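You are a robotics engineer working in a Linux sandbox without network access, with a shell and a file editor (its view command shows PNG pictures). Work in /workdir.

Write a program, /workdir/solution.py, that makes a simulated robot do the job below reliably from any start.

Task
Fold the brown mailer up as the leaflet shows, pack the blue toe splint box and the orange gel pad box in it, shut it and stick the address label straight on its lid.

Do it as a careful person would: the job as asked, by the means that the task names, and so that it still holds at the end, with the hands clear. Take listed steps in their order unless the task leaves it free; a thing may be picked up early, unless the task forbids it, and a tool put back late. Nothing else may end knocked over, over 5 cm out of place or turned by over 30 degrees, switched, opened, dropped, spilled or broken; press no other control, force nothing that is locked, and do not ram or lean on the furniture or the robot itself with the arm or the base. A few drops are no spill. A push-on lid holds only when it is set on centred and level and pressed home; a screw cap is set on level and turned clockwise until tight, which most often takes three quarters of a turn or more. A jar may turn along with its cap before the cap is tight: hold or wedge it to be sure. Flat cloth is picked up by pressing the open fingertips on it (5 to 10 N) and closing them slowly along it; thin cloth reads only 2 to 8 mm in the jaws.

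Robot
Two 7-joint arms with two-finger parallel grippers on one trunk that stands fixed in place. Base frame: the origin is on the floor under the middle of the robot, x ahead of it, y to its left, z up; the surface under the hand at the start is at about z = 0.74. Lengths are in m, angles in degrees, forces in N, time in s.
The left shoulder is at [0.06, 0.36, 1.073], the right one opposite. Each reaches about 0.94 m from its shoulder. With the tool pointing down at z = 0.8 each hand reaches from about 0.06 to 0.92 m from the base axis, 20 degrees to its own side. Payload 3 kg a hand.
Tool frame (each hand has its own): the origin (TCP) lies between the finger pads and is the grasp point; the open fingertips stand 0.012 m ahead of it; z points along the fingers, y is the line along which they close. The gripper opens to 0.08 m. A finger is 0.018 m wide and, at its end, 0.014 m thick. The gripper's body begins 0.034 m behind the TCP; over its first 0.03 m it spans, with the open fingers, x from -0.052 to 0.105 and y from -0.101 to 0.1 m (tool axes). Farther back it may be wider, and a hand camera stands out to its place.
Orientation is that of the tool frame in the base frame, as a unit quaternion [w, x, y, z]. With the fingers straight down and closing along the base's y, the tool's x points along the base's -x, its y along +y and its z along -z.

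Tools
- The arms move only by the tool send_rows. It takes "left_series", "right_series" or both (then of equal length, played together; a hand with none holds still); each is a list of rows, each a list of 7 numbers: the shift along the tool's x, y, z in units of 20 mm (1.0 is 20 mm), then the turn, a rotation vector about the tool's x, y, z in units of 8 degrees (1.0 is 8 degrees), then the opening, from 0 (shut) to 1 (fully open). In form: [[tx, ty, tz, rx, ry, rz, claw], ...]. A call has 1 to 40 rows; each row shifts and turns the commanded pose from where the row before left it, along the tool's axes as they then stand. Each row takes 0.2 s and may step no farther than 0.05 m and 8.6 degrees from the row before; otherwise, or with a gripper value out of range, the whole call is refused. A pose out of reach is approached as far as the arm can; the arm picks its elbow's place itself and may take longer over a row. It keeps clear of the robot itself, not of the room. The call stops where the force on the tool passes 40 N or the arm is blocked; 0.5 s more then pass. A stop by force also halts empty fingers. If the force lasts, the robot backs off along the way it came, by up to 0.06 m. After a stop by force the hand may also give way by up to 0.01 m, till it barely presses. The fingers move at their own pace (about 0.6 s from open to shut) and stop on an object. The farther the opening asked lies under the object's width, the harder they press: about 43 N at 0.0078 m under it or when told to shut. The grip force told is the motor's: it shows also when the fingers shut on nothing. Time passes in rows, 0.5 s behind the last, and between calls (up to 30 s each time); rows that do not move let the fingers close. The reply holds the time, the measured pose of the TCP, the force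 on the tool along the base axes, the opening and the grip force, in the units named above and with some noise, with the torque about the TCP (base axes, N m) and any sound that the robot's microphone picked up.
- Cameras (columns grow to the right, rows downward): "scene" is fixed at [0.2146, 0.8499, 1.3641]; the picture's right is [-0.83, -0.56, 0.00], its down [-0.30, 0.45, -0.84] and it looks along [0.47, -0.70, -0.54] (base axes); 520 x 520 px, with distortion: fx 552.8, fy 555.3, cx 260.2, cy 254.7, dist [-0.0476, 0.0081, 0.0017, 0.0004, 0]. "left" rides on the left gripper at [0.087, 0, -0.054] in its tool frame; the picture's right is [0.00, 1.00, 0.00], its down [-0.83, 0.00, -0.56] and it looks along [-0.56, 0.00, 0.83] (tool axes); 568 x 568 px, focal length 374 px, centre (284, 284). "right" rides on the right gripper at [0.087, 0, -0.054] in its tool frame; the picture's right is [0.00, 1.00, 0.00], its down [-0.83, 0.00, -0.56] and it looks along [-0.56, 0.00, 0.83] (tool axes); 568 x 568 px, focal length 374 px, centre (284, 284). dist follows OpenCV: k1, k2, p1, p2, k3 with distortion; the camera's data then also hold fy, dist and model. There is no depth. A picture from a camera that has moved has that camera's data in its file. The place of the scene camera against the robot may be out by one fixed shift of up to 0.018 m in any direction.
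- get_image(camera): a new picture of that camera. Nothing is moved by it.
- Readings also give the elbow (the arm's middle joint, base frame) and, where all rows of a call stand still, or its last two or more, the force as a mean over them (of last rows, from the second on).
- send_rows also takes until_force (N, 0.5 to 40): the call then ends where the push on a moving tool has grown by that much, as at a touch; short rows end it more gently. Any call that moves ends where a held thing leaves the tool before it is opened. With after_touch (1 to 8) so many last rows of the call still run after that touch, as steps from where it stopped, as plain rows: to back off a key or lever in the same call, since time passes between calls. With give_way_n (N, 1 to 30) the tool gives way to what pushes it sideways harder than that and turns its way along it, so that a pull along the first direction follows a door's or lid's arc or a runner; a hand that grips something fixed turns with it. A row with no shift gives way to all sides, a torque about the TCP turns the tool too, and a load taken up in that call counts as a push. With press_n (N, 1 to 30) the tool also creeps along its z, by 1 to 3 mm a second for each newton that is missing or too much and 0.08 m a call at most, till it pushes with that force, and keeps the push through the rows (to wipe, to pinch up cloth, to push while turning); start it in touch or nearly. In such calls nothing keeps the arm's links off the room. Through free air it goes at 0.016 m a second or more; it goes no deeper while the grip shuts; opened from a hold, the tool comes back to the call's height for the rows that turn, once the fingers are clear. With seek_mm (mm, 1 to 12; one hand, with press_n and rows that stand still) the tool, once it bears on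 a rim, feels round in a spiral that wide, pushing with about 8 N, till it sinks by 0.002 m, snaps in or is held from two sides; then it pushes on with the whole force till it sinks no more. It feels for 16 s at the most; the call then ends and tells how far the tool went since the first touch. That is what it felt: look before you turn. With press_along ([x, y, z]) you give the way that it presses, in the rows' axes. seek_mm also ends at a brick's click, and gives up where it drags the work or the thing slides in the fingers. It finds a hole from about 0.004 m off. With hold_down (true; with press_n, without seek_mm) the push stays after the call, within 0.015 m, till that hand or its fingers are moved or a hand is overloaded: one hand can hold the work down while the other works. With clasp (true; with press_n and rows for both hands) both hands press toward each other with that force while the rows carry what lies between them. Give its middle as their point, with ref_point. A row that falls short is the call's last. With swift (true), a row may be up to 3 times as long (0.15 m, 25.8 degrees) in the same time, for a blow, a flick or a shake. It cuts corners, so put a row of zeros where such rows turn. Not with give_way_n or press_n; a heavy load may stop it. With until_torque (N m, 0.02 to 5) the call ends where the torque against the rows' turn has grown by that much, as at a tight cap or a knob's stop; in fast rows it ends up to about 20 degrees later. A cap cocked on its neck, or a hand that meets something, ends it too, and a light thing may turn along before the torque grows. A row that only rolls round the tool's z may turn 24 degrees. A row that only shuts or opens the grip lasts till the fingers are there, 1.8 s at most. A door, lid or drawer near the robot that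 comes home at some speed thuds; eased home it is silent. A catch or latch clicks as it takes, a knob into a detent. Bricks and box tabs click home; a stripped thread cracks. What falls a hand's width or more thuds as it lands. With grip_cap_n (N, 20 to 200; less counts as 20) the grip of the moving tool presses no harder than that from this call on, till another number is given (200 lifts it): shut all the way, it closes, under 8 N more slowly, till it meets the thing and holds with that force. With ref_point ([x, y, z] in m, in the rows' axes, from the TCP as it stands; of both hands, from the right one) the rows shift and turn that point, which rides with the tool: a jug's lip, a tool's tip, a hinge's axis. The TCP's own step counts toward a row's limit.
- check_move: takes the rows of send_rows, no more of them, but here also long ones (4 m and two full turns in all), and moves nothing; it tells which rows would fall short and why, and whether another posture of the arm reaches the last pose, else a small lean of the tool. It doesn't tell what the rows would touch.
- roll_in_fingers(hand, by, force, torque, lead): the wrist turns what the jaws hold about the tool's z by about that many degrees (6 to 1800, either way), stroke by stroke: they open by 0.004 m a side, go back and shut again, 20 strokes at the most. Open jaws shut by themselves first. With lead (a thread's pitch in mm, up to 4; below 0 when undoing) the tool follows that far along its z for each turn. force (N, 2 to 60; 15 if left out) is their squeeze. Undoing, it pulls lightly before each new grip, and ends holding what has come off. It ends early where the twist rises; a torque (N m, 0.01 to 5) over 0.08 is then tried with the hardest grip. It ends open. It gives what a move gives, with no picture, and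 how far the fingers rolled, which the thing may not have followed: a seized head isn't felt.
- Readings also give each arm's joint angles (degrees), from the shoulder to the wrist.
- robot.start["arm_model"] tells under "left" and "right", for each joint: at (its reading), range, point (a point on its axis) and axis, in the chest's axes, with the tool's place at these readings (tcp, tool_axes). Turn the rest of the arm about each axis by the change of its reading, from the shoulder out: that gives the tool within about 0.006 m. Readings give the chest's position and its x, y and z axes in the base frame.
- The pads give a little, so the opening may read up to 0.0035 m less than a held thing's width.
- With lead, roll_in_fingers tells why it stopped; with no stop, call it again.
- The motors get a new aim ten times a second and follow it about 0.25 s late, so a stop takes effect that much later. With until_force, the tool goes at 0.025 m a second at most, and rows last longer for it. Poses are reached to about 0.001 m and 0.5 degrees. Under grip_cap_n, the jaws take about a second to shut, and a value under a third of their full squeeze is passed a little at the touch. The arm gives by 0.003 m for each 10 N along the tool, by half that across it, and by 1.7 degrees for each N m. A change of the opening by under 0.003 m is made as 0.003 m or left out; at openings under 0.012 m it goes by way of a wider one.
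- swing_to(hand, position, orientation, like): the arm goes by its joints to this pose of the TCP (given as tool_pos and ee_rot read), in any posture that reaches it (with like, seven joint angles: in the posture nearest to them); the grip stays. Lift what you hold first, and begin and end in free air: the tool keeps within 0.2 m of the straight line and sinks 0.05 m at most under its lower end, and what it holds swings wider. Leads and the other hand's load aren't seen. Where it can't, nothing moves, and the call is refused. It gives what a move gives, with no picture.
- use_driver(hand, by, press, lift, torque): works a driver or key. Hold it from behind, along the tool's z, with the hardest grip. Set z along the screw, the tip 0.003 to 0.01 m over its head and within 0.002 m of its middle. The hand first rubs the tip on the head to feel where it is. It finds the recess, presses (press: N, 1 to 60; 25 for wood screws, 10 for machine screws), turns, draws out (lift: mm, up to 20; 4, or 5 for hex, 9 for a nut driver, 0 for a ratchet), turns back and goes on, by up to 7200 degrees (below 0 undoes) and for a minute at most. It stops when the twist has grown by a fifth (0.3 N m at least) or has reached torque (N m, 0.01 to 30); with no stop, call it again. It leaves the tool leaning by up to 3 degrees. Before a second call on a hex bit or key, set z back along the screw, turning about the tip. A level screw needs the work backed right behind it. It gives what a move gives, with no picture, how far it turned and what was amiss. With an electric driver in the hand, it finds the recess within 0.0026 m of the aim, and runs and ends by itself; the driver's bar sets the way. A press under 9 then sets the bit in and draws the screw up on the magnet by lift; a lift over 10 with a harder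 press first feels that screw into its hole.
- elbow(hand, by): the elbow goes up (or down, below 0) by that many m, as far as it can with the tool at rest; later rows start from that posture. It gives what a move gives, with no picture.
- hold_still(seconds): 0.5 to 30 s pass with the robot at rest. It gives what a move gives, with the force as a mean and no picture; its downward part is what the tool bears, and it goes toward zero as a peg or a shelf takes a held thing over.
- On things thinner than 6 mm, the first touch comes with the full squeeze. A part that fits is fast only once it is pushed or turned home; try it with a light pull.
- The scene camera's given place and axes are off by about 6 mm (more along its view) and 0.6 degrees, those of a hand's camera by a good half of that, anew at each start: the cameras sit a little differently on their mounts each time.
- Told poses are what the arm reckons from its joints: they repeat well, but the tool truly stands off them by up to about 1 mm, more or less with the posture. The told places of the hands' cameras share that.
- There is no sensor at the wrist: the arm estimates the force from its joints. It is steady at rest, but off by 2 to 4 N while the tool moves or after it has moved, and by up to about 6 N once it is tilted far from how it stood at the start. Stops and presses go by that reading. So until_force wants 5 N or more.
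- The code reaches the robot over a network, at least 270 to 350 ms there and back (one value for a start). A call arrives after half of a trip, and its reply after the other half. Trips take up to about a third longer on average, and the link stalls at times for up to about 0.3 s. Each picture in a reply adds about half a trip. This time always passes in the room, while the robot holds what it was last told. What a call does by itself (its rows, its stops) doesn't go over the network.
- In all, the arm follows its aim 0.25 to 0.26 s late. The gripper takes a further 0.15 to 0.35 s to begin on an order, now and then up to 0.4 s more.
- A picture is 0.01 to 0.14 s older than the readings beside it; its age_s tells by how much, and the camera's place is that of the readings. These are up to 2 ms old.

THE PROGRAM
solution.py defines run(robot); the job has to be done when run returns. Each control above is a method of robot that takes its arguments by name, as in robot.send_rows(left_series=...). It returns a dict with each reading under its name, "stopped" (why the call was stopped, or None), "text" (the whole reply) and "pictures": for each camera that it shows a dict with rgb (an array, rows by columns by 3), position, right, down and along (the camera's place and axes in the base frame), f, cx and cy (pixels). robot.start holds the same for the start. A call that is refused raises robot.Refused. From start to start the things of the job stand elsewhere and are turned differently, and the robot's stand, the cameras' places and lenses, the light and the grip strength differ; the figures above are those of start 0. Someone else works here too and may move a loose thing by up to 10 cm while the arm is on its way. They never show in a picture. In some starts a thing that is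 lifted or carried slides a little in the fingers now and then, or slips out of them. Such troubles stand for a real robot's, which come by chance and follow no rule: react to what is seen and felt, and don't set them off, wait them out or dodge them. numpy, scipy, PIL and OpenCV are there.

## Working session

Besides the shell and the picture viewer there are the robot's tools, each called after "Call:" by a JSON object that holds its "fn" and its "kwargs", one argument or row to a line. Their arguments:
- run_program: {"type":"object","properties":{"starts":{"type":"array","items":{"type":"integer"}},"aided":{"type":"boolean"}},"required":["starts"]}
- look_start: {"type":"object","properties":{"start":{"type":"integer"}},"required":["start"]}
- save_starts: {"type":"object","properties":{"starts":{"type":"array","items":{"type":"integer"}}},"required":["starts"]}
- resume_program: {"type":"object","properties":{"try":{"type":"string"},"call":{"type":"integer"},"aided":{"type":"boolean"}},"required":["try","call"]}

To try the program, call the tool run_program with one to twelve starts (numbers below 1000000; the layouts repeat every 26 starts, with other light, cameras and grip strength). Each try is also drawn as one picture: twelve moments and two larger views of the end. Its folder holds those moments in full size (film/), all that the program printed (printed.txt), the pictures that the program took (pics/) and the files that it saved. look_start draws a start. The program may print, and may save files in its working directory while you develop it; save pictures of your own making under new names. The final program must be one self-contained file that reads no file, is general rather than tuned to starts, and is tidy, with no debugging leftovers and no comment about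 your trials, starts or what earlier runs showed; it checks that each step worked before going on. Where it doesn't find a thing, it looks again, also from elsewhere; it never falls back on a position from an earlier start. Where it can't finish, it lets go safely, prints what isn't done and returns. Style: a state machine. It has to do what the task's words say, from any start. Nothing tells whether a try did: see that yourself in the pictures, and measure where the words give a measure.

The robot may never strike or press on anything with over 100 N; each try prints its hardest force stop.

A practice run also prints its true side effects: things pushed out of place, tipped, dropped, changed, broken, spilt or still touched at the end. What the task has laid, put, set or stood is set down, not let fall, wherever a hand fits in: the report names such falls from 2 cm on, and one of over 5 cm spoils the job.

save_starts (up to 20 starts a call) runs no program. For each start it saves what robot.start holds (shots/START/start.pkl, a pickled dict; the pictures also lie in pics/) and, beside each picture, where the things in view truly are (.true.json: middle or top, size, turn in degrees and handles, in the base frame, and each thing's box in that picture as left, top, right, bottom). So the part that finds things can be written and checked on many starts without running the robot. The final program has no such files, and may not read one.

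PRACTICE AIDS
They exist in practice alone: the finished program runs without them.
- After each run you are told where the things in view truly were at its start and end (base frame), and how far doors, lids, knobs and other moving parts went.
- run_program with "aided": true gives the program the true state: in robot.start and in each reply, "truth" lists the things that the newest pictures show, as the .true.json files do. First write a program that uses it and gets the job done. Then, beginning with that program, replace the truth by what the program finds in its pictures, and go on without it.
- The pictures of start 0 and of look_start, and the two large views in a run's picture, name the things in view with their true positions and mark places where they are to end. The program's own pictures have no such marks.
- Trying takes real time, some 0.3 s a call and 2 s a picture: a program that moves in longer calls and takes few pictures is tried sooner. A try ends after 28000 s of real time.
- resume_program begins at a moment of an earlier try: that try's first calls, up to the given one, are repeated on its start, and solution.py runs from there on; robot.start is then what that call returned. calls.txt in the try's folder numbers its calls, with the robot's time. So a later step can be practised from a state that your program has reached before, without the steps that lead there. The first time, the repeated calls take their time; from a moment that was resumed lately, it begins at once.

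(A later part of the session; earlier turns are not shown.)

```bash
cd /workdir && cat src/2_vision.py
```

```text
# ---------------------------------------------------------------- models of the things

CARD = 3.0


def mailer_panels():
    """The flat blank. name: (parent, a point on the hinge, direction away from the hinge, outline)."""
    panels = {
        'base': (None, None, None, oblong(-93.2, 93.2, -56.5, 56.5)),
        'front': ('base', (0, -56.5), (0, -1),
                  [(-90, -56.5), (-90, -116.6), (-11, -116.6), (0, -106), (11, -116.6), (90, -116.6), (90, -56.5)]),
        'back': ('base', (0, 56.5), (0, 1), oblong(-90, 90, 56.5, 117.9)),
        'lid': ('back', (0, 117.9), (0, 1), oblong(-82, 82, 117.9, 227)),
        'tuck': ('lid', (0, 227), (0, 1), [(-77, 227), (77, 227), (77, 263), (71.3, 275.5), (59, 281.7),
                                           (-59, 281.7), (-71.3, 275.5), (-77, 263)])}
    ear = [(89.9, 59), (138, 59), (142, 62.5), (142, 99.2), (116, 113.5), (89.9, 114.5)]
    wing = [(82, 120), (92, 122), (104, 129), (115, 140), (126, 155), (133.3, 166), (133.3, 202.2), (82, 220.7)]
    inner = [(161.1, 53.3), (219.7, 50.4), (221.7, 38), (221.7, 22), (219.7, 18)]
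    for side in (1, -1):
        for name, parent, hinge, outline in (
                ('front ear', 'front', 89.9, [(u, -v) for u, v in ear]),
                ('back ear', 'back', 89.9, ear),
                ('wing', 'lid', 82, wing),
                ('outer', 'base', 93.2, oblong(93.2, 154.3, -57.5, 57.5)),
                ('top', ('outer', side), 154.3, oblong(154.3, 161.1, -54, 54)),
                ('inner', ('top', side), 161.1, inner + [(u, -v) for u, v in inner[::-1]])):
            panels[name, side] = parent, (side * hinge, 0), (side, 0), [(side * u, v) for u, v in outline]
    return panels


class Shape:
    """Hinged flat panels that reach from low to high. A state of it is a dict with x, y (mm),
    yaw and the angle of each panel that is not flat."""

    def __init__(self, panels, low, high, spacing):
        self.panels, self.low, self.high = panels, low, high
        rim = []
        for index, panel in enumerate(panels.values()):
            outline = np.array(panel[3], float)
            following = np.roll(outline, -1, 0)
            sense = np.sign((outline[:, 0] * following[:, 1] - outline[:, 1] * following[:, 0]).sum())
            for a, b in zip(outline, following):
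                length = np.linalg.norm(b - a)
                along, count = (b - a) / length, max(1, int(length / spacing))
                rim += [(index, *(a + (b - a) * k), *along, sense * along[1], -sense * along[0])
                        for k in (np.arange(count) + 0.5) / count]
        rim = np.array(rim)
        self.owner, self.rim, self.along, self.out = rim[:, 0].astype(int), rim[:, 1:3], rim[:, 3:5], rim[:, 5:7]

    def frames(self, state):
        placed = {None: (turn([0, 0, state['yaw']]), np.array([state['x'], state['y'], TABLE * 1000]))}
        for name, (parent, hinge, away, _) in self.panels.items():
            axes, origin = placed[parent]
            if state.get(name):
                fold, pivot = turn(np.array([away[1], -away[0], 0]) * state[name]), np.array([*hinge, CARD / 2])
                axes, origin = axes @ fold, origin + axes @ (pivot - fold @ pivot)
            placed[name] = axes, origin
        return [np.array([placed[name][i] for name in self.panels]) / 1000 for i in (0, 1)]

    @staticmethod
    def place(frames, owner, uv, w):
        return np.einsum('nij,nj->ni', frames[0][owner], np.c_[uv, np.broadcast_to(w, len(uv))]) + frames[1][owner]

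    def solids(self, state):
        frames = self.frames(state)
        return [np.vstack([self.place(frames, [i] * len(panel[3]), panel[3], w) for w in (self.low, self.high)])
                for i, panel in enumerate(self.panels.values())]

    def footprint(self, state):
        return self.place(self.frames(state), self.owner, self.rim, 0)

    def contour(self, view, state):
        """The rim points that lie on the silhouette: their indices, heights, pixels and outward normals."""
        frames = self.frames(state)

        def pixels(uv, w=(self.low + self.high) / 2):
            return view.pixel(self.place(frames, self.owner, uv, w))
        middle = pixels(self.rim)
        normal = (pixels(self.rim + self.along) - middle)[:, ::-1] * [1, -1]
        normal /= np.linalg.norm(normal, axis=1)[:, None] + 1e-9
        normal *= np.sign(((pixels(self.rim + self.out) - middle) * normal).sum(1))[:, None]
        low, high = pixels(self.rim, self.low), pixels(self.rim, self.high)
        top = ((high - low) * normal).sum(1) > 0
        edge, body = np.where(top[:, None], high, low), view.paint(self.solids(state))
        keep = np.flatnonzero((sample(body, edge + 2.5 * normal) + sample(body, edge + 6 * normal) < 0.01)
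                              & (sample(view.free, edge) > 0.99))
        return keep, np.where(top, self.high, self.low)[keep], edge[keep], normal[keep]


def slab(length, width, low, high):
    return Shape({'body': (None, None, None, oblong(-length / 2, length / 2, -width / 2, width / 2))}, low, high, 4)


def frame_of(state, side=1):
    return Frame((state['x'] / 1000, state['y'] / 1000), state['yaw'], side)


def state_of(frame):
    return {'x': frame.centre[0] * 1000, 'y': frame.centre[1] * 1000, 'yaw': frame.yaw}


MAILER = Shape(mailer_panels(), 0, CARD, 6)
GOODS = {'blue': (105, 48, 18), 'orange': (85, 50, 17)}
FEEDER_SIZE = (118, 107, 75)
FEEDER = slab(*FEEDER_SIZE[:2], 0, FEEDER_SIZE[2])
LABEL_SIZE, LABEL_HEIGHT = (60, 80), 75
LABEL_OUT = 48              # from the middle of the feeder's body to that of the label
ROUGH = {'x': 30, 'y': 30, 'yaw': 20}


# ---------------------------------------------------------------- vision

def sample(image, pixels, order=1):
    return map_coordinates(image, [pixels[..., 1] - 0.5, pixels[..., 0] - 0.5], order=order, cval=0)


def closed(mask, size):
    return cv2.morphologyEx(np.float32(mask), cv2.MORPH_CLOSE, np.ones((size, size)))


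class View:
    """A picture of a hand's camera, as brightness and warmth against the colour of the table."""

    def __init__(self, eyes, hand, picture, solids):
        self.eyes, self.hand = eyes, hand
        self.eye = np.array(picture['position'])
        self.axes = np.array([picture[key] for key in ('right', 'down', 'along')]).T
        self.focal, self.centre = picture['f'], np.array([picture['cx'], picture['cy']])
        self.size = picture['rgb'].shape[:2]
        self.free = 1 - cv2.dilate(self.paint(solids), np.ones((11, 11)))       # not hidden by a hand
        self.free[:4] = self.free[-4:] = self.free[:, :4] = self.free[:, -4:] = 0
        rgb = cv2.GaussianBlur(np.float32(picture['rgb']), (0, 0), 0.8)
        if hand not in eyes.white:
            eyes.white[hand] = self.table_colour(rgb)
        rgb /= eyes.white[hand]
        self.light = rgb.mean(2)
        self.warm = (rgb[..., 0] - rgb[..., 2]) / (3 * self.light + 0.05)
        self.brown = np.clip(np.minimum(self.warm / 0.15, (0.4 - self.warm) / 0.1), 0, 1)

    def table_colour(self, rgb):
        x, y = np.meshgrid(np.arange(0.5, 0.8, 0.004), np.arange(-0.55, 0.55, 0.004))
        pixels = self.pixel(np.c_[x.ravel(), y.ravel(), np.full(x.size, TABLE)])
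        column, row = pixels[sample(self.free, pixels, 0) > 0].astype(int).T
        colours = rgb[row, column]
        return np.median(colours[(np.ptp(colours, axis=1) < 0.25 * colours.max(1)) & (colours.max(1) > 80)], 0)

    def camera(self):
        """Place and axes of the camera, with the error of its mount taken out."""
        mount = self.eyes.mount[self.hand]
        axes = self.axes @ turn(mount[3:])
        return self.eye + axes @ mount[:3] / 1000, axes

    def pixel(self, points):
        eye, axes = self.camera()
        local = (points - eye) @ axes
        return self.centre + self.focal * local[..., :2] / np.maximum(local[..., 2:], 1e-3)

    def ground(self, pixels, height):
        eye, axes = self.camera()
        rays = np.c_[(pixels - self.centre) / self.focal, np.ones(len(pixels))] @ axes.T
        return eye + rays * ((TABLE + height / 1000 - eye[2]) / np.minimum(rays[:, 2], -1e-3))[:, None]

    def paint(self, solids):
        """The silhouette of convex solids, each given by its corners and cut off just before the lens."""
        image = np.zeros(self.size, np.uint8)
        for corners in solids:
            depth = (corners - self.eye) @ self.axes[:, 2] - 0.02
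            ahead, behind = np.flatnonzero(depth > 0), np.flatnonzero(depth <= 0)
            cuts = [corners[i] + (corners[j] - corners[i]) * depth[i] / (depth[i] - depth[j])
                    for i in ahead for j in behind]
            if len(ahead):
                outline = np.int32(np.clip(self.pixel(np.vstack([corners[ahead], *cuts])) - 0.5, -2e4, 2e4) * 8)
                cv2.fillConvexPoly(image, cv2.convexHull(outline), 1, shift=3)
        return np.float32(image)


class Eyes:
    def __init__(self, arms):
        self.arms = arms
        self.mount = {hand: np.zeros(6) for hand in HANDS}      # shift (mm) and turn (degrees) of each camera
        self.white = {}

    def views(self, hands=HANDS):
        return [View(self, hand, self.arms.robot.get_image(camera=hand)['pictures'][hand],
                     [solid for other in HANDS for solid in self.hand_solids(other, other != hand)]) for hand in hands]

    def hand_solids(self, hand, whole):
        half = self.arms.opening(hand) / 2
        boxes = [((-11, 11), (s * (half - 2), s * (half + thick)), z)
                 for s in (1, -1) for thick, z in ((17, (-7, 14)), (28, (-36, -7)))]
        if whole:
            boxes += [((-33, 33), (-104, 104), (-150, -33)), ((-56, 116), (-20, 20), (-100, -42)),
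                      ((-58, 58), (-58, 58), (-350, -105))]
        pose = self.arms.measured(hand)
        return [pose.points(list(itertools.product(*box))) for box in boxes]


def find_steps(view, mask, pixels, normals, reach):
    """How far along each normal the mask steps down, and whether it does so at all."""
    offsets = np.arange(-reach - 5, reach + 5.1, 0.5)
    line = pixels[:, None] + offsets[:, None] * normals[:, None]
    total, seen = np.cumsum(sample(mask, line), 1), sample(view.free, line, 0)
    i, n = np.arange(10, len(offsets) - 10), np.arange(len(pixels))
    step = (2 * total[:, i] - total[:, i - 10] - total[:, i + 10]) / 10 * seen[:, i - 10] * seen[:, i + 10]
    best = (step * (1 - 0.3 * abs(offsets[i]) / reach)).argmax(1)
    k = i[best]
    inside, outside = (total[n, k - 6] - total[n, k - 10]) / 4, (total[n, k + 10] - total[n, k + 6]) / 4
    level = ((total[n, k + 6] - total[n, k - 6]) / 12 - outside) / np.maximum(inside - outside, 0.1)
    return offsets[k] + 0.25 + 6 * (level - 0.5), step[n, best] > 0.5


def fit(shape, views, masks, state, spread, reaches, mounts=None):
    """Fits the silhouette to the masks by the entries of state that spread names (with how far each may be
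    out), and by the cameras' mounts if given. Returns the state and the share of the contour that fits."""
    keys, hands = list(spread), list(mounts or ())
    prior = np.r_[[state.get(key, 0.0) for key in keys], np.zeros(6 * len(hands))]
    sigma = np.r_[list(spread.values()), [3, 3, 4, 0.35, 0.35, 0.35] * len(hands)]

    def unpack(values):
        for i, hand in enumerate(hands):
            mounts[hand] = values[len(keys) + 6 * i:][:6].copy()
        return {**state, **dict(zip(keys, values))}

    def misfit(values):
        frames = shape.frames(unpack(values))
        return np.concatenate([(view.pixel(shape.place(frames, shape.owner[i], shape.rim[i], w)) * normals).sum(1) - goal
                               for view, i, w, normals, goal in matches])

    def cost(values):
        error, scale = misfit(values), reach / 4
        return np.r_[np.sign(error) * scale * np.sqrt(np.log1p((error / scale) ** 2)), (values - prior) / sigma]
    values = prior
    for reach in reaches:
        matches, count = [], 0
        for view, mask in zip(views, masks):
            i, w, pixels, normals = shape.contour(view, unpack(values))
            offset, good = find_steps(view, mask, pixels, normals, reach)
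            matches.append((view, i[good], w[good], normals[good], ((pixels * normals).sum(1) + offset)[good]))
            count += len(i)
        values = prior + sigma * least_squares(lambda z: cost(prior + sigma * z), (values - prior) / sigma, max_nfev=12).x
    return unpack(values), (abs(misfit(values)) < 2.5).sum() / max(count, 30)


def search(shape, views, masks, state, reach, turns, step):
    """The place within reach and turns of state where the mask lies just inside the contour and not outside it."""
    grid = np.arange(-reach, reach + 1, step)
    shifts = np.array([(x, y, 0) for x in grid for y in grid])[:, None] / 1000
    yaws = np.arange(-turns, turns + 1, 6)
    frames = shape.frames(state)
    centre, some = frames[1][0], np.arange(0, len(shape.rim), 1 + len(shape.rim) // 200)
    inner, outer = (shape.place(frames, shape.owner[some], shape.rim[some] + d * shape.out[some], shape.high)
                    for d in (-step, step))
    score = np.zeros((len(yaws), len(shifts)))
    for view, mask in zip(views, masks):
        vote = (cv2.GaussianBlur(mask, (0, 0), 3) - 0.5) * view.free
        hulls = [cv2.convexHull(np.float32(view.pixel(solid))) for solid in shape.solids(state)]
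        clear = [all(cv2.pointPolygonTest(hull, pixel, False) < 0 for hull in hulls) for pixel in view.pixel(outer).tolist()]
        points, sign = np.vstack([inner[clear], outer[clear]]), np.repeat([1, -1], sum(clear))
        for j, yaw in enumerate(yaws):
            score[j] += sample(vote, view.pixel(centre + (points - centre) @ turn([0, 0, yaw]).T + shifts), 0) @ sign
    j, i = np.unravel_index(score.argmax(), score.shape)
    x, y, _ = (centre + shifts[i, 0]) * 1000
    return {**state, 'x': x, 'y': y, 'yaw': state['yaw'] + yaws[j]}


def settle(views, state, keys):
    """Changes these entries of the mailer's state in steps while its silhouette comes to cover more brown."""
    votes = [(view.brown - 0.5) * view.free for view in views]

    def cover(trial):
        solids = MAILER.solids(trial)
        return sum(float((view.paint(solids) * vote).sum()) for view, vote in zip(views, votes))
    best = cover(state)
    for step in (12, 12, 6, 6, 3):
        for key, sense in itertools.product(keys, (1, -1)):
            trial = {**state, key: state.get(key, 0) + sense * step / (3 if key == 'yaw' else 1)}
            score = cover(trial)
            if score > best + 15:
                state, best = trial, score
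    return state


def track_mailer(views, state, fresh):
    """The mailer near its expected state, or wherever it has been moved to; None if it isn't seen.
    The angles of the fresh hinges may be far from those expected."""
    hinges = [key for key in state if key not in ROUGH]
    masks, spread = [view.brown for view in views], {**ROUGH, **dict.fromkeys(hinges, 4), **dict.fromkeys(fresh, 20)}
    best, best_share = None, 0.55
    for moved in (False, True):
        start = search(MAILER, views, masks, state, 132, 42, 12) if moved else state
        found, share = fit(MAILER, views, masks, settle(views, start, [*ROUGH, *fresh]), spread, (16, 8, 5))
        if share > best_share + 0.1 * moved:
            best, best_share = found, share
        if best_share > 0.75:
            break
    return best


def table_edge(views, axis, across, along):
    """The first of the places across at which a line (x or y constant, by axis) runs along a step in colour."""
    grid = np.broadcast_arrays(across[:, None], along)
    points = np.stack([grid[axis], grid[1 - axis], np.full(grid[0].shape, TABLE)], -1)
    steps, seen = 0, 0
    for view in views:
        pixels = view.pixel(points)
        usable = sample(view.free * (1 - cv2.dilate(np.float32(view.warm > 0.08), np.ones((9, 9)))), pixels, 0)
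        usable = usable[4:] * usable[:-4]
        colour = np.log(sample(view.light, pixels) + 0.05), 5 * sample(view.warm, pixels)
        steps = steps + (np.minimum(np.hypot(*(c[4:] - c[:-4] for c in colour)) / 0.12, 1) * usable).sum(1)
        seen = seen + usable.sum(1)
    score = steps / (seen + 20)
    strong = np.flatnonzero(score > max(0.4, 0.6 * score.max()))
    return across[2 + strong[0] + score[strong[0]:][:5].argmax()] if len(strong) else None


def patches(views, masks, height, area, bounds):
    """States at the middles of the patches of the masks that are about area (cm2) large, the likeliest first."""
    found = []
    for view, mask in zip(views, masks):
        solid = cv2.morphologyEx(np.uint8(mask * view.free), cv2.MORPH_OPEN, np.ones((3, 3)))
        for outline in cv2.findContours(np.uint8(closed(solid, 7)), cv2.RETR_EXTERNAL, cv2.CHAIN_APPROX_SIMPLE)[0]:
            hull = cv2.convexHull(np.float32(view.ground(outline[:, 0] + 0.5, height)[:, :2]))
            x, y = cv2.minAreaRect(hull)[0]
            off = abs(np.log(cv2.contourArea(hull) * 1e4 / area + 1e-9))
            if off < 1.1 and bounds[0] < x < bounds[1] and bounds[2] < y < bounds[3]:
                found.append((off + 3 * np.hypot(x - view.eye[0], y - view.eye[1]), x * 1000, y * 1000))
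    return [{'x': x, 'y': y, 'yaw': 0} for _, x, y in sorted(found)[:4]]


def find_good(views, name, bounds, under=0):
    """The blue or the orange box, by the colour and the white band of its top; under: the height it lies at."""
    length, width, height = GOODS[name]
    top = slab(length, width, under + height - 0.1, under + height)
    tints = [-view.warm if name == 'blue' else view.warm for view in views]
    for state in patches(views, [tint > (0.1 if name == 'blue' else 0.27) for tint in tints], top.high, 42, bounds):
        frame, near, masks = frame_of(state), [], []
        disc, ring = (np.array([frame.at(*r * ray(a), top.high) for a in range(0, 360, 10) for r in radii])
                      for radii in ((6, 12, 18, 24), (70, 85)))
        for view, tint in zip(views, tints):
            around = view.pixel(ring)
            around = around[sample(view.free, around, 0) > 0]
            level = np.percentile(sample(tint, view.pixel(disc)), 80)
            if len(around) > 12 and level > (0.12 if name == 'blue' else 0.3):
                white = np.clip((view.light / np.median(sample(view.light, around)) - 1.12) / 0.2, 0, 1)
                colour = np.clip((tint / level - (0.35 if name == 'blue' else 0.5)) / 0.3, 0, 1)
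                near.append(view)
                masks.append(closed(np.maximum(colour, white * (abs(view.warm) < 0.11)), 7))
        if near:
            state, share = fit(top, near, masks, search(top, near, masks, state, 20, 90, 4), ROUGH, (10, 6, 4))
            if share > 0.4:
                return state
    return None


def find_feeder(views, bounds):
    """The dark body of the feeder, turned so that its label sticks out toward -v."""
    masks = [np.float32(np.clip((0.8 - view.light) / 0.3, 0, 1) * (abs(view.warm) < 0.1)) for view in views]
    for state in patches(views, [mask > 0.7 for mask in masks], 45, 200, bounds):
        state, _ = fit(FEEDER, views, masks, search(FEEDER, views, masks, state, 32, 45, 8), ROUGH, (16, 8))

        def paleness(yaw):
            frame = frame_of({**state, 'yaw': yaw})
            front = np.array([frame.at(u, v, LABEL_HEIGHT) for u in range(-20, 21, 5) for v in range(-50, -14, 5)])
            return sum(sample(view.light * view.free, view.pixel(front)).sum() for view in views)
        yaw = wrap(max(state['yaw'] + 90 * np.arange(4), key=paleness))
        state, share = fit(FEEDER, views, masks, {**state, 'yaw': yaw}, ROUGH, (12, 6))
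        if share > 0.3:
            return state
    return None


def find_label(views, feeder):
    """The label on the feeder, by its edges against the dark body."""
    frame = frame_of(feeder)
    masks = [closed(np.clip((view.light - 0.5) / 0.45, 0, 1), 5) for view in views]
    state, share = fit(slab(*LABEL_SIZE, LABEL_HEIGHT, LABEL_HEIGHT + 0.2), views, masks,
                       state_of(Frame(frame.at(0, -LABEL_OUT), frame.yaw)), {'x': 5, 'y': 5, 'yaw': 3}, (10, 5, 3))
    return state if share > 0.35 else None
```

```bash
cd /workdir && cat dev.py rs.py last.sh mock.py; cat geom.py
```

```text
"""development harness: logs, snapshots and resumes for prog.py"""
import numpy as np, cv2, pickle, glob, os, time, traceback, builtins
import prog as P
np.set_printoptions(precision=1,suppress=True,linewidth=200)
def log(*a,f='log.txt'):
    with open(f,'a') as o: builtins.print(*a,file=o)
def trace(*a): log(*a,f='trace.txt')
def both(*a): log(*a); trace('##',*a)
NAMES={'front wall':'front','back wall':'back','lid':'lid','tuck flap':'tuck'}
for s,n in ((1,'right'),(-1,'left')):
    for a,b in (('front ear','front ear'),('back ear','back ear'),('lid wing','wing'),('outer wall','outer'),('wall top','top'),('inner wall','inner')): NAMES[n+' '+a]=(b,s)
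def short(k): return k if isinstance(k,str) else ('R' if k[1]>0 else 'L')+''.join(w[:3] if i else w[0] if ' ' in k[0] else w for i,w in enumerate(k[0].split()))
GOOD={'blue':'blue toe splint box','orange':'orange gel pad box'}
class Proxy:
    def __init__(s,robot):
        s.r=robot; s.start=robot.start; s.Refused=robot.Refused; s.truth={}; s.age={}; s.t=robot.start.get('time',0); s.shown={}; s.take(robot.start); s.job=None; s.n=0
    def take(s,r):
        s.t=r.get('time',s.t)
        for t in r.get('truth') or []: s.truth[t['name']]=t; s.age[t['name']]=s.t
    def angles(s): return {k:s.truth['brown mailer '+n]['now'] for n,k in NAMES.items() if 'brown mailer '+n in s.truth}
    def pose(s):
        m=s.truth.get('brown mailer'); return m and (m['centre'][0]*1000,m['centre'][1]*1000,m['yaw'],m['tilt'])
    def call(s,name,**kw):
        r=getattr(s.r,name)(**kw); s.take(r); s.n+=1
        if name in('send_rows','hold_still'):
            o='%6.1f %s'%(s.t,'wait' if name=='hold_still' else '')
            fr=s.job and s.job.mailer and P.frame_of(s.job.mailer)
            for h in P.HANDS:
                if h+'_series' in kw or name=='hold_still' and np.linalg.norm(r[h+'_force'])>4:
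                    w,x,y,z=r[h+'_ee_rot']; tip=np.array(r[h+'_tool_pos'])+0.012*P.Rotation.from_quat([x,y,z,w]).as_matrix()[:,2]; F=np.array(r[h+'_force'])
                    if fr: tip=fr.of(tip); F=F@fr.axes
                    else: tip=tip*1000
                    o+=' %s%d (%.0f %.0f %.0f) F(%.0f %.0f %.0f) g%.1f'%(h[0].upper(),len(kw.get(h+'_series',())),*tip,*F,r[h+'_opening']*1000)
            a=s.angles()
            for k,v in a.items():
                if abs(v-s.shown.get(k,0))>=1.5: o+=' %s=%.0f'%(short(k),v); s.shown[k]=v
            p=s.pose()
            if p and p!=s.shown.get('p'): o+=' M(%.0f %.0f %.0f t%.0f)'%p; s.shown['p']=p
            trace(o)
            for l in r['text'].split('\n'):
                if not l.startswith(('left_','right_','chest','time','stopped: None','stops so','left joints','right joints')) and l.strip(): both('  %.0f TEXT'%s.t,l[:220])
        if name=='check_move': trace('check',r['text'][:150])
        return r
    def __getattr__(s,name):
        if name.startswith('__'): raise AttributeError(name)
        return lambda **kw: s.call(name,**kw)
def install(R):
    os.makedirs('views',exist_ok=True); os.makedirs('snap',exist_ok=True); count=[0]; init=P.View.__init__
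    def view(self,eyes,hand,picture,solids):
        init(self,eyes,hand,picture,solids); count[0]+=1; self.id=count[0]
        pickle.dump((hand,{**picture,'rgb':cv2.imencode('.png',picture['rgb'])[1]},solids,dict(eyes.mount),dict(eyes.white),dict(R.truth),{k:R.t-v for k,v in R.age.items()}),open('views/%03d.pkl'%self.id,'wb'))
    P.View.__init__=view
    shares=[]; fit=P.fit
    def fit2(*a,**k):
        r=fit(*a,**k); shares.append(r[1]); return r
    P.fit=fit2
    def err(s,t,m=360): return 'NONE' if not s else '(%.0f %.0f %.1f)'%(s['x'],s['y'],s['yaw']) if not t else 'e(%.1f %.1f %.1f)'%(s['x']-t['centre'][0]*1000,s['y']-t['centre'][1]*1000,P.wrap(s['yaw']-t['yaw'],0,m))
    def ids(views): return ','.join(v.hand[0]+str(v.id) for v in views)
    def wrapfn(name,show):
        f=getattr(P,name)
        def g(views,*a):
            del shares[:]; t0=time.process_time(); r=f(views,*a)
            with open('looks.pkl','ab') as o: pickle.dump((name,[v.id for v in views],a,r),o)
            both('  %.0f %s %s q%s %.1fs'%(R.t,name[:5] if name[0]=='t' else name[5:],ids(views),'/'.join('%.2f'%q for q in shares[-3:]),time.process_time()-t0),show(r,*a)); return r
        setattr(P,name,g)
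    def mailer(r,state,fresh):
        if not r: return 'NONE'
        a=R.angles(); old=lambda k:'?' if R.t-R.age['brown mailer '+[n for n in NAMES if NAMES[n]==k][0]]>4 else ''
        return '(%.0f %.0f %.1f) '%(r['x'],r['y'],P.wrap(r['yaw']))+(err(r,R.truth['brown mailer']) if R.truth else '')+''.join(' %s %.0f/%s'%(short(k),r[k],'%.0f%s'%(a[k],old(k)) if k in a else '-') for k in r if k in fresh or k in a and abs(a[k]-r[k])>8 and not old(k))
    wrapfn('track_mailer',mailer)
    wrapfn('find_good',lambda r,n,*a:n+' '+err(r,R.truth.get(GOOD[n]),180))
    wrapfn('find_label',lambda r,*a:err(r,R.truth.get('address label')))
    wrapfn('find_feeder',lambda r,*a:err(r,None))
    P.print=lambda *a: (both('%.0f PRINT'%R.t,*a),builtins.print(*a))
def snapshot(job,name):
    a=job.arms; r=a.robot; a.robot=None; a.reply={k:v for k,v in a.reply.items() if k not in('pictures',)}
    pickle.dump((job,r.t,r.truth,r.age),open('snap/%s.pkl'%name,'wb')); a.robot=r
class Stop(BaseException): pass
def run(robot,resume=None,until=None,setup=None,tries=None):
    R=Proxy(robot); install(R); t0=time.time()
    if tries: P.TRIES=tries
    if resume:
        job,t,truth,age=pickle.load(open(glob.glob('/workdir/runs/%s*/snap/%s.pkl'%tuple(resume))[0],'rb')); job.arms.robot=R; R.truth={**truth,**R.truth}; R.age={**age,**R.age}
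        both('resumed',t,R.t)
    else: job=P.Job(R)
    R.job=job; step=P.Job.step
    def step2(self):
        name=self.state.name+(str(self.tries) if self.tries else ''); snapshot(self,name)
        both('== %s t%.1f real %.0f'%(name,R.t,time.time()-t0),'edge %.3f left %.3f lane %.2f'%(self.table.edge,self.table.left,self.table.lane) if name=='CLEAR' else '')
        if self.state.name==until: raise Stop
        step(self)
    P.Job.step=step2
    try:
        if setup: setup(job,R)
        job.run()
    except Stop: pass
    except Exception: both(traceback.format_exc()[-900:])
    both('END t%.1f real %.0f'%(R.t,time.time()-t0),' '.join('%s=%.0f'%(short(k),v) for k,v in R.angles().items()))
import sys,glob,re,os
os.system('cat /workdir/src/*.py > /workdir/prog.py')
extra=sys.argv[3] if len(sys.argv)>3 else 'tries=2'
if sys.argv[1]=='-': res=None; extra=sys.argv[2] if len(sys.argv)>2 else 'tries=2'
else:
    d=glob.glob('/workdir/runs/%s*'%sys.argv[1])[0]; res=(sys.argv[1],sys.argv[2])
    t=float(re.search(r'== %s t([\d.]+)'%sys.argv[2],open(d+'/log.txt').read()).group(1))
    c=min((l.split() for l in open(d+'/calls.txt')),key=lambda l:abs(float(l[1])-t)); print(os.path.basename(d),'call',c,t)
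open('/workdir/solution.py','w').write("import sys; sys.path.insert(0,'/workdir')\nimport dev\ndef run(robot): dev.run(robot,resume=%r,%s)\n"%(res,extra))
#!/bin/bash
cd /workdir; R=$(ls -d runs/* | tail -1); date; echo $R; cat $R/log.txt | cut -c1-${W:-220}; cd $R
[ $# -gt 0 ] && python3 ../../mont.py ../../tmp/a.png ${C:-3} ${S:-480} $(for a in "$@"; do ls $a; done) 2>&1 | tail -1
"""runs prog.Job offline on a perfect robot, with the expected states in place of vision, and checks clearances"""
import sys, numpy as np, pickle, time, prog as P, geom as G
from data import load,true_pose
class Refused(Exception): pass
class Robot:
    Refused=Refused
    def __init__(s,k,check=True):
        s.start=pickle.load(open('/workdir/shots/0/start.pkl','rb')); s.p={};s.R={};s.g={};s.t=0;s.check=check; s.q={h:G.ARM[h].q0.copy() for h in P.HANDS}; s.job=None; s.worst={}
        for h in P.HANDS:
            w,x,y,z=s.start[h+'_ee_rot']; s.p[h]=np.array(s.start[h+'_tool_pos']); s.R[h]=P.Rotation.from_quat([x,y,z,w]).as_matrix(); s.g[h]=1
    def reply(s):
        r={'stopped':None,'heard':'click','text':'every row is in reach','time':s.t}
        for h in P.HANDS:
            q=P.Rotation.from_matrix(s.R[h]).as_quat(); r[h+'_ee_rot']=[q[3],*q[:3]]; r[h+'_tool_pos']=s.p[h].copy(); st=s.job.state.name
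            tip=(s.p[h]+0.012*s.R[h][:,2])[2]; r[h+'_force']=[0,0,max(0,(0.743-tip)*3000) if h in s.job.arms.bearing and st!='LABEL' else 12*(tip<0.805 and st=='LABEL')]
            r[h+'_opening']=max(s.g[h]*.08,.047 if h=='left' and st in('CLEAR','PACK_BLUE','PACK_ORANGE') else .009 if st=='SHUT' and abs(s.R[h][2,2])<.8 else .003)
        return r
    def note(s,key,v,info):
        key=(s.job.state.name,key)
        if v<s.worst.get(key,(1e9,))[0]: s.worst[key]=(round(float(v)),info,round(s.t))
    def send_rows(s,left_series=None,right_series=None,**kw):
        S={'left':left_series,'right':right_series}; n=len(left_series or right_series); assert 0<n<=40
        for i in range(n):
            for h,rows in S.items():
                if rows:
                    r=np.array(rows[i]); assert np.linalg.norm(r[:3])*.02<=.05 and np.linalg.norm(r[3:6])*8<=8.6,(s.job.state,r)
                    s.p[h]=s.p[h]+s.R[h]@r[:3]*.02; s.R[h]=s.R[h]@P.turn(r[3:6]*8); s.g[h]=r[6]
                    if s.check:
                        s.q[h],e=G.ARM[h].ik(s.p[h],s.R[h],s.q[h],14)
                        if e>3: s.note('reach '+h,-e,np.round(s.p[h],2))
            s.t+=.2
            if s.check and (i%2 or i==n-1):
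                po={h:(s.p[h],s.R[h],s.g[h]) for h in P.HANDS}
                d=G.arm_arm(s.q,po)
                if d<15: s.note('AA',d,'')
                if np.linalg.norm(s.p['left']-s.p['right'])<.3:
                    d,a,b=G.hand_hand(po['left'],po['right'])
                    if d<15: s.note('HH',d,a+'/'+b)
                if s.job.table:
                    for h in P.HANDS:
                        if S[h] and s.p[h][2]<1.0:
                            X,N=G.hand_world(po[h]); X=X[::3]; N=N[::3]
                            for name,st in s.job.table.things.items():
                                size=P.GOODS.get(name,P.FEEDER_SIZE)
                                if name!='feeder' and (s.job.taken_at or s.job.state.name in('SHUT','LABEL') or s.job.state.name[:4] in('PACK','CLEA')): continue
                                d=np.maximum(P.clearance(st,size,X),(X[:,2]-.74)*1000-size[2])
                                if d.min()<12: s.note(h+' '+name,d.min(),N[d.argmin()])
                            if s.job.mailer.get('back'):
                                pts=np.vstack([np.linspace(a,b,8) for sol,nm in zip(P.MAILER.solids(s.job.mailer),P.MAILER.panels) if nm in('lid','tuck') or nm[0]=='wing' for a,b in zip(sol,np.roll(sol,1,0))])
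                                d,nm,_=G.hand_vs_points(po[h],pts)
                                if d<8 and not(h=='left' and s.job.state.name in('BACK_WALL','SHUT','LABEL')): s.note(h+' lid',d,nm)
        s.t+=.9; return s.reply()
    def hold_still(s,seconds): s.t+=seconds+.4; return s.reply()
    def check_move(s,**k): return s.reply()
def go(k,check=True):
    d,t=load(k); c,yaw=true_pose(t); R=Robot(k,check); J=P.Job(R); R.job=J; st=lambda n:{'x':t[n]['centre'][0]*1000,'y':t[n]['centre'][1]*1000,'yaw':t[n]['yaw']}
    L=st('address label'); pics=[0]
    def views(self,hands=P.HANDS): pics[0]+=len(hands); R.t+=.5*len(hands); return [None]*len(hands)
    P.Eyes.views=views; P.track_mailer=lambda v,s,f:dict(s); P.find_good=lambda v,n,*a:dict(J.table.things[n]); P.find_feeder=lambda *a:J.table.things['feeder']; P.find_label=lambda *a:L
    J.mailer={'x':c[0]*1000,'y':c[1]*1000,'yaw':yaw}; T=J.table=P.Table(.45 if k in(3,4,8,10) else .4,LEFT[k])
    T.things={'blue':st('blue toe splint box'),'orange':st('orange gel pad box'),'feeder':P.state_of(P.Frame(P.frame_of(L).at(0,48),L['yaw']))}; T.choose_lane(); J.state=P.State.CLEAR
    J.arms.travel(200,**{h:P.overhead(np.array([.68,c[1]+.15*s]),200,spin=-150*s) for h,s in P.OUTWARD.items()}); R.worst={}
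    plan=P.Table.plan_drag; legs=[]
    def plan2(m,g):
        t0=time.time(); r=plan(T,m,g); fr=P.glide(P.frame_of(m),r[0],20,6,50); rim=P.MAILER.footprint(m); rim=P.frame_of(m).of(rim)
        cl=min(P.clearance(s,z,f.centre+rim@f.axes.T/1000).min() for f in fr for s,z in T.others())
        legs.append('%s%d>(%.0f %.0f)%+.0f c%.0f r%.0f %.1fs'%(r[1][0],r[2],(r[0].centre[0]-T.edge)*1000,(r[0].centre[1]-T.lane)*1000,r[0].yaw-m['yaw'],cl,T.drag_risk(fr,rim)[0],time.time()-t0)); return r
    T.plan_drag=plan2; before=dict(T.things); J.run()
    print(k,'lane %.2f t %.0f pics %d'%(T.lane,R.t,pics[0]),{n:'%.0f,%.0f'%(s['x']-before[n]['x'],s['y']-before[n]['y']) for n,s in T.things.items() if s!=before[n]},' | '.join(legs))
    for key,v in R.worst.items(): print('    ',*key,*v)
try: LEFT=pickle.load(open('tmp/left.pkl','rb'))
except Exception:
    import v8; LEFT={}
    for k in range(13):
        V,t,E=v8.views(k); e=.45 if k in(3,4,8,10) else .4; LEFT[k]=P.table_edge([V[8]],1,np.arange(.5,.95,.002),np.arange(e+.03,e+.6,.004))
    pickle.dump(LEFT,open('tmp/left.pkl','wb'))
if __name__=='__main__':
    for k in sys.argv[2:]: go(int(k),sys.argv[1]=='1')
"""offline geometry: hand, arm and mailer models (mm for the hand and mailer)"""
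import numpy as np, cv2, pickle
from functools import lru_cache
from scipy.spatial.transform import Rotation as Rot
from lib import rot, unit, frame, Mailer
I3=np.eye(3)
@lru_cache(None)
def hand_boxes(gap):
    B=[]
    def box(n,x,y,z,R=I3):
        lo=np.array([x[0],y[0],z[0]],float); hi=np.array([x[1],y[1],z[1]],float); B.append((n,(lo+hi)/2,abs(hi-lo)/2,R))
    for s,n in ((1,'+'),(-1,'-')):
        g=gap/2
        box('pad'+n,(-9,9),(s*g,s*(g+14.5)),(-7,12))
        box('fing'+n,(-10,10),(s*(g+2),s*(g+20)),(-16,-7))
        box('fing'+n,(-10.5,10.5),(s*(g+2),s*(g+26)),(-35,-16))
    box('body',(-21,21),(-102,102),(-104,-34)); box('body',(-26,26),(-60,60),(-104,-40)); box('body',(-32,32),(-32,32),(-112,-80))
    box('block',(-54,-28),(-19,19),(-83,-44))
    B.append(('cam',np.array([95.,0,-66]),np.array([15.,18,13]),rot([0,1,0],-34)))
    B.append(('stalk',np.array([56.,0,-83]),np.array([32.,6,6]),rot([0,1,0],-24)))
    for a in (0,45): B.append(('wrist',np.array([0.,0,-185]),np.array([38.,38,75]),rot([0,0,1],a)))
    box('bump',(-30,30),(0,90),(-152,-112)); box('cable',(-8,8),(-106,0),(-125,-104))
    return B
@lru_cache(None)
def hand_points(gap):
    P=[];N=[]
    for n,c,h,R in hand_boxes(gap):
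        st=4 if n[:3] in('pad','fin') else 9
        g=[np.linspace(-x,x,max(2,int(2*x/st)+1)) for x in h]
        X=np.stack(np.meshgrid(*g),-1).reshape(-1,3); X=X[(np.abs(X)>h-1e-6).any(1)]
        P.append(X@R.T+c); N+=[n]*len(X)
    return np.vstack(P),np.array(N)
def hand_sdf(X,gap):
    D=[]
    for n,c,h,R in hand_boxes(gap):
        q=np.abs((X-c)@R)-h; D.append(np.linalg.norm(np.maximum(q,0),axis=1)+np.minimum(q.max(1),0))
    return np.array(D)
def G(g): return int(round(g*80))
def hand_vs_points(pose,X):
    p,R,g=pose; D=hand_sdf((X-p)@R*1000,G(g)); i=np.unravel_index(D.argmin(),D.shape)
    return D[i],hand_boxes(G(g))[i[0]][0],i[1]
def hand_world(pose):
    p,R,g=pose; P,N=hand_points(G(g)); return p+P@R.T/1000,N
def hand_hand(a,b):
    X,N=hand_world(b); d,n,i=hand_vs_points(a,X); return d,n,N[i]
def hand_table(pose,edge):
    X,N=hand_world(pose); q=np.stack([edge-X[:,0],X[:,2]-0.74],1)*1000
    d=np.linalg.norm(np.maximum(q,0),axis=1)+np.minimum(q.max(1),0); return d.min(),N[d.argmin()]
# ---- mailer: name: parent, hinge point (flat uv), outward direction, polygon (flat uv)
def mirror(P): return [(-u,v) for u,v in P]
def rect(u0,u1,v0,v1): return [(u0,v0),(u1,v0),(u1,v1),(u0,v1)]
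PAN={'base':(None,None,None,rect(-93.2,93.2,-56.5,56.5)),
 'fW':('base',(0,-56.5),(0,-1),rect(-90,90,-116.5,-56.5)),'bW':('base',(0,56.5),(0,1),rect(-90,90,56.5,117.9)),
 'lid':('bW',(0,117.9),(0,1),rect(-82,82,117.9,227)),
 'tuck':('lid',(0,227),(0,1),[(-77.5,227),(77.5,227),(77.5,263),(72,276),(60,281),(-60,281),(-72,276),(-77.5,263)])}
EAR=[(0,2.5),(47,2.5),(51,6),(51,43),(26,57.5),(0,58)]
for s,n in ((1,'R'),(-1,'L')):
    m=lambda P:[(s*u,v) for u,v in P]
    PAN[n+'fE']=('fW',(s*89.9,0),(s,0),m([(89.9+a,-56.5-b) for a,b in EAR]))
    PAN[n+'bE']=('bW',(s*89.9,0),(s,0),m([(89.9+a,56.5+b) for a,b in EAR]))
    PAN[n+'lidwing']=('lid',(s*82,0),(s,0),m([(82+a,117.9+b) for a,b in [(0,2),(10,4),(22,11),(33,22),(44,37),(50,48),(51,84),(0,104)]]))
    PAN[n+'outW']=('base',(s*93.2,0),(s,0),m(rect(93.2,154.3,-57.5,57.5)))
    PAN[n+'Wtop']=(n+'outW',(s*154.3,0),(s,0),m(rect(154.3,161.1,-54,54)))
    PAN[n+'inW']=(n+'Wtop',(s*161.1,0),(s,0),m([(161.1,-54),(220,-51),(220,-40),(222.5,-39),(222.5,-21),(220,-20),(220,20),(222.5,21),(222.5,39),(220,40),(220,51),(161.1,54)]))
def panel_frames(A):
    T={'base':(I3,np.zeros(3))}
    for n,(par,h,o,P) in PAN.items():
        if par is None: continue
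        R=rot([o[1],-o[0],0],A.get(n,0)); h=np.array([*h,1.5]); Rp,tp=T[par]; T[n]=(Rp@R,tp+Rp@(h-R@h))
    return T
def flat2box(A,n,u,v,w=1.5):
    R,t=panel_frames(A)[n]; return R@np.array([u,v,w])+t
@lru_cache(None)
def panel_pts(n):
    P=np.array(PAN[n][3],float); o=[]
    for a,b in zip(P,np.roll(P,-1,0)): o+=list(np.linspace(a,b,int(np.linalg.norm(b-a)/2)+2))
    lo,hi=P.min(0),P.max(0)
    o+=[(u,v) for u in np.arange(lo[0],hi[0],5) for v in np.arange(lo[1],hi[1],5) if cv2.pointPolygonTest(P.astype(np.float32),(float(u),float(v)),False)>0]
    return np.c_[np.array(o),np.full(len(o),1.5)]
def hand_mailer(pose,M,A,lim=6):
    out=[]
    for n,(R,t) in panel_frames(A).items():
        X=M.c+(panel_pts(n)@R.T+t)@M.R.T/1000
        D=hand_sdf((X-pose[0])@pose[1]*1000,G(pose[2])).min(1)-1.45; seen={}
        for (bn,*_),d in zip(hand_boxes(G(pose[2])),D):
            bn=bn.rstrip('+-') if pose[2]<0.05 else bn
            if d<lim: seen[bn]=min(d,seen.get(bn,99))
        out+=['%s/%s%+.0f'%(bn,n,d) for bn,d in seen.items()]
    return out
# ---- arms
AM=pickle.load(open('/workdir/shots/0/start.pkl','rb'))['arm_model']; CH=np.array([0,0,1.073])
class Arm:
    def __init__(s,h):
        m=AM[h]; s.q0=np.radians(m['at']); s.lim=np.radians(m['range']); s.pt=np.array(m['point'])+CH; s.ax=np.array([unit(a) for a in m['axis']])
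        s.tcp=np.array(m['tcp'])+CH; s.R=Rot.from_matrix(np.array(m['tool_axes']).T).as_matrix()
    def fk(s,q):
        R=I3; t=np.zeros(3); P=[];A=[]
        Q=Rot.from_rotvec(s.ax*(q-s.q0)[:,None]).as_matrix()
        for i in range(7):
            P.append(R@s.pt[i]+t); A.append(R@s.ax[i]); t=t+R@(s.pt[i]-Q[i]@s.pt[i]); R=R@Q[i]
        return R@s.tcp+t,R@s.R,np.array(P),np.array(A)
    def ik(s,p,R,q,it=40):
        q=q.copy(); mid=s.lim.mean(1); half=(s.lim[:,1]-s.lim[:,0])/2
        for k in range(it):
            x,Q,P,A=s.fk(q); e=np.r_[p-x,0.3*Rot.from_matrix(R@Q.T).as_rotvec()]
            if np.linalg.norm(e)<2e-4 and k>1: break
            J=np.vstack([np.cross(A,x-P).T,0.3*A.T]); Jp=J.T@np.linalg.inv(J@J.T+2e-4*np.eye(6))
            z=(q-mid)/half; g=-0.3*z**7; g[2]-=0.03*q[2]
            dq=Jp@e+((np.eye(7)-Jp@J)@g if k<it-10 else 0); dq*=min(1,0.3/np.abs(dq).max()); q=np.clip(q+dq,s.lim[:,0],s.lim[:,1])
        return q,np.linalg.norm(e)*1000
    def caps(s,q):
        x,Q,P,A=s.fk(q); w=P[4]; j7=x-Q[:,2]*0.207; e=P[3]
        return [(P[0],e,0.075),(e,e*.35+w*.65,0.075),(e*.35+w*.65,w,0.06),(w-A[5]*0.03,w+A[5]*0.03,0.06),(w,j7,0.052)]
ARM={h:Arm(h) for h in('left','right')}
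def caps_pts(c): return np.vstack([np.c_[np.linspace(a,b,8),np.full(8,r)] for a,b,r in c])
def arm_arm(qs,poses):
    C={h:caps_pts(ARM[h].caps(qs[h])) for h in qs}; a,b=C['left'],C['right']
    d=(np.linalg.norm(a[:,None,:3]-b[None,:,:3],axis=2)-a[:,None,3]-b[None,:,3]).min()*1000
    for h,o in(('left','right'),('right','left')):
        p,R,g=poses[h]; d=min(d,(hand_sdf((C[o][:,:3]-p)@R*1000,G(g)).min(0)-C[o][:,3]*1000).min())
    return d
def arm_table(h,q,edge):
    C=caps_pts(ARM[h].caps(q))[8:]; return (C[:,2]-C[:,3]-0.74).min()*1000
def draw(M,A,poses,edge=0.4,qs=None,view=(-60,25),size=480,span=0.55,centre=(0,20,70),extra=()):
    az,el=np.radians(view); a=-(M.R@np.array([np.cos(el)*np.cos(az),np.cos(el)*np.sin(az),np.sin(el)])); r=unit(np.cross(a,[0,0,1])); d=np.cross(a,r); c=M.P(*centre)
    F=[]
    def quad(P,col,sub=4):
        P=np.array(P)
        if len(P)==4 and sub>1:
            t=np.linspace(0,1,sub+1); g=lambda i,j:(P[0]*(1-t[i])+P[1]*t[i])*(1-t[j])+(P[3]*(1-t[i])+P[2]*t[i])*t[j]
            for i in range(sub):
                for j in range(sub): F.append((np.array([g(i,j),g(i+1,j),g(i+1,j+1),g(i,j+1)]),col,0))
        else: F.append((P,col,1))
    for n,(R,t) in panel_frames(A).items():
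        P=np.array(PAN[n][3]); quad(M.c+(np.c_[P,np.full(len(P),1.5)]@R.T+t)@M.R.T/1000,(90,160,210) if n in('base','lid') or 'out' in n else (70,130,190) if n[-1]=='E' or 'wing' in n else (120,185,225))
    for h,(p,R,g) in poses.items():
        for n,cc,hh,Q in hand_boxes(G(g)):
            for ax in range(3):
                for sg in(-1,1):
                    o=[k for k in range(3) if k!=ax]; X=np.zeros((4,3)); X[:,ax]=sg; X[:,o]=[(-1,-1),(1,-1),(1,1),(-1,1)]
                    quad(p+((X*hh)@Q.T+cc)@R.T/1000,(60,60,60) if n[:3] in('pad','cam','blo','sta') else (230,200,200) if h=='left' else (200,230,200),3 if hh.max()>30 else 1)
    im=np.full((size,size,3),255,np.uint8); pr=lambda P:np.int32(np.c_[(P-c)@r,(P-c)@d]/span*size+size/2)
    cv2.fillPoly(im,[pr(np.array([[edge,-.6,.74],[edge,.7,.74],[1.1,.7,.74],[1.1,-.6,.74]]))],(225,225,225))
    for P,col,ol in sorted(F,key=lambda f:-(f[0].mean(0)@a)):
        n=np.cross(P[1]-P[0],P[2]-P[0]); k=0.6+0.4*abs(unit(n+1e-12)@unit([.3,.5,.8])); cv2.fillPoly(im,[pr(P)],tuple(float(x*k) for x in col))
        if ol: cv2.polylines(im,[pr(P)],True,(0,0,0),1)
    for h,q in (qs or {}).items():
        for p0,p1,rr in ARM[h].caps(q): u=pr(np.array([p0,p1])); cv2.line(im,tuple(map(int,u[0])),tuple(map(int,u[1])),(255,0,0) if h=='left' else (0,160,0),2)
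    return im
class Dry:
    """follows key poses offline and reports clearances"""
    def __init__(s,M,edge):
        s.M=M; s.edge=edge; s.q={h:ARM[h].q0.copy() for h in ARM}; s.pose={h:(*ARM[h].fk(s.q[h])[:2],1) for h in ARM}; s.A={}; s.ims=[]
    def step(s,tag,A=None,pic=None,quiet=False,**poses):
        s.A.update(A or {}); o=[]
        for h,(p,R,g) in poses.items():
            p0,R0,_=s.pose[h]; rv=Rot.from_matrix(R0.T@R).as_rotvec(); n=int(max(np.linalg.norm(p-p0)/0.04,np.linalg.norm(rv)/0.15))+1
            for k in range(1,n+1): s.q[h],e=ARM[h].ik(p0+(p-p0)*k/n,R0@Rot.from_rotvec(rv*k/n).as_matrix(),s.q[h])
            s.pose[h]=(p,R,g)
            if e>1: o.append('%s UNREACHED %.0f'%(h[0],e))
        d,a,b=hand_hand(s.pose['left'],s.pose['right'])
        if d<25: o.append('HH %s/%s %.0f'%(a,b,d))
        d=arm_arm(s.q,s.pose)
        if d<25: o.append('AA %.0f'%d)
        for h in ARM:
            c=hand_mailer(s.pose[h],s.M,s.A); d,n=hand_table(s.pose[h],s.edge)
            if d<6 and not(n[:3]=='pad' and d>1): c.append('%s/table%+.0f'%(n,d))
            if arm_table(h,s.q[h],s.edge)<10: c.append('ARM LOW')
            if c or h in poses: o.append(h[0].upper()+':'+' '.join(c)+(' J'+','.join('%.0f'%x for x in np.degrees(s.q[h])) if h in poses and not quiet else ''))
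        print(tag,' | '.join(o))
        if pic:
            im=draw(s.M,s.A,s.pose,s.edge,s.q,view=pic); cv2.putText(im,str(tag),(3,14),0,0.5,(0,0,255)); s.ims.append(im)
    def save(s,cols=4):
        ims=s.ims+[s.ims[0]*0]*(-len(s.ims)%cols); cv2.imwrite('/workdir/tmp/a.png',np.vstack([np.hstack(ims[i:i+cols]) for i in range(0,len(ims),cols)]))
```

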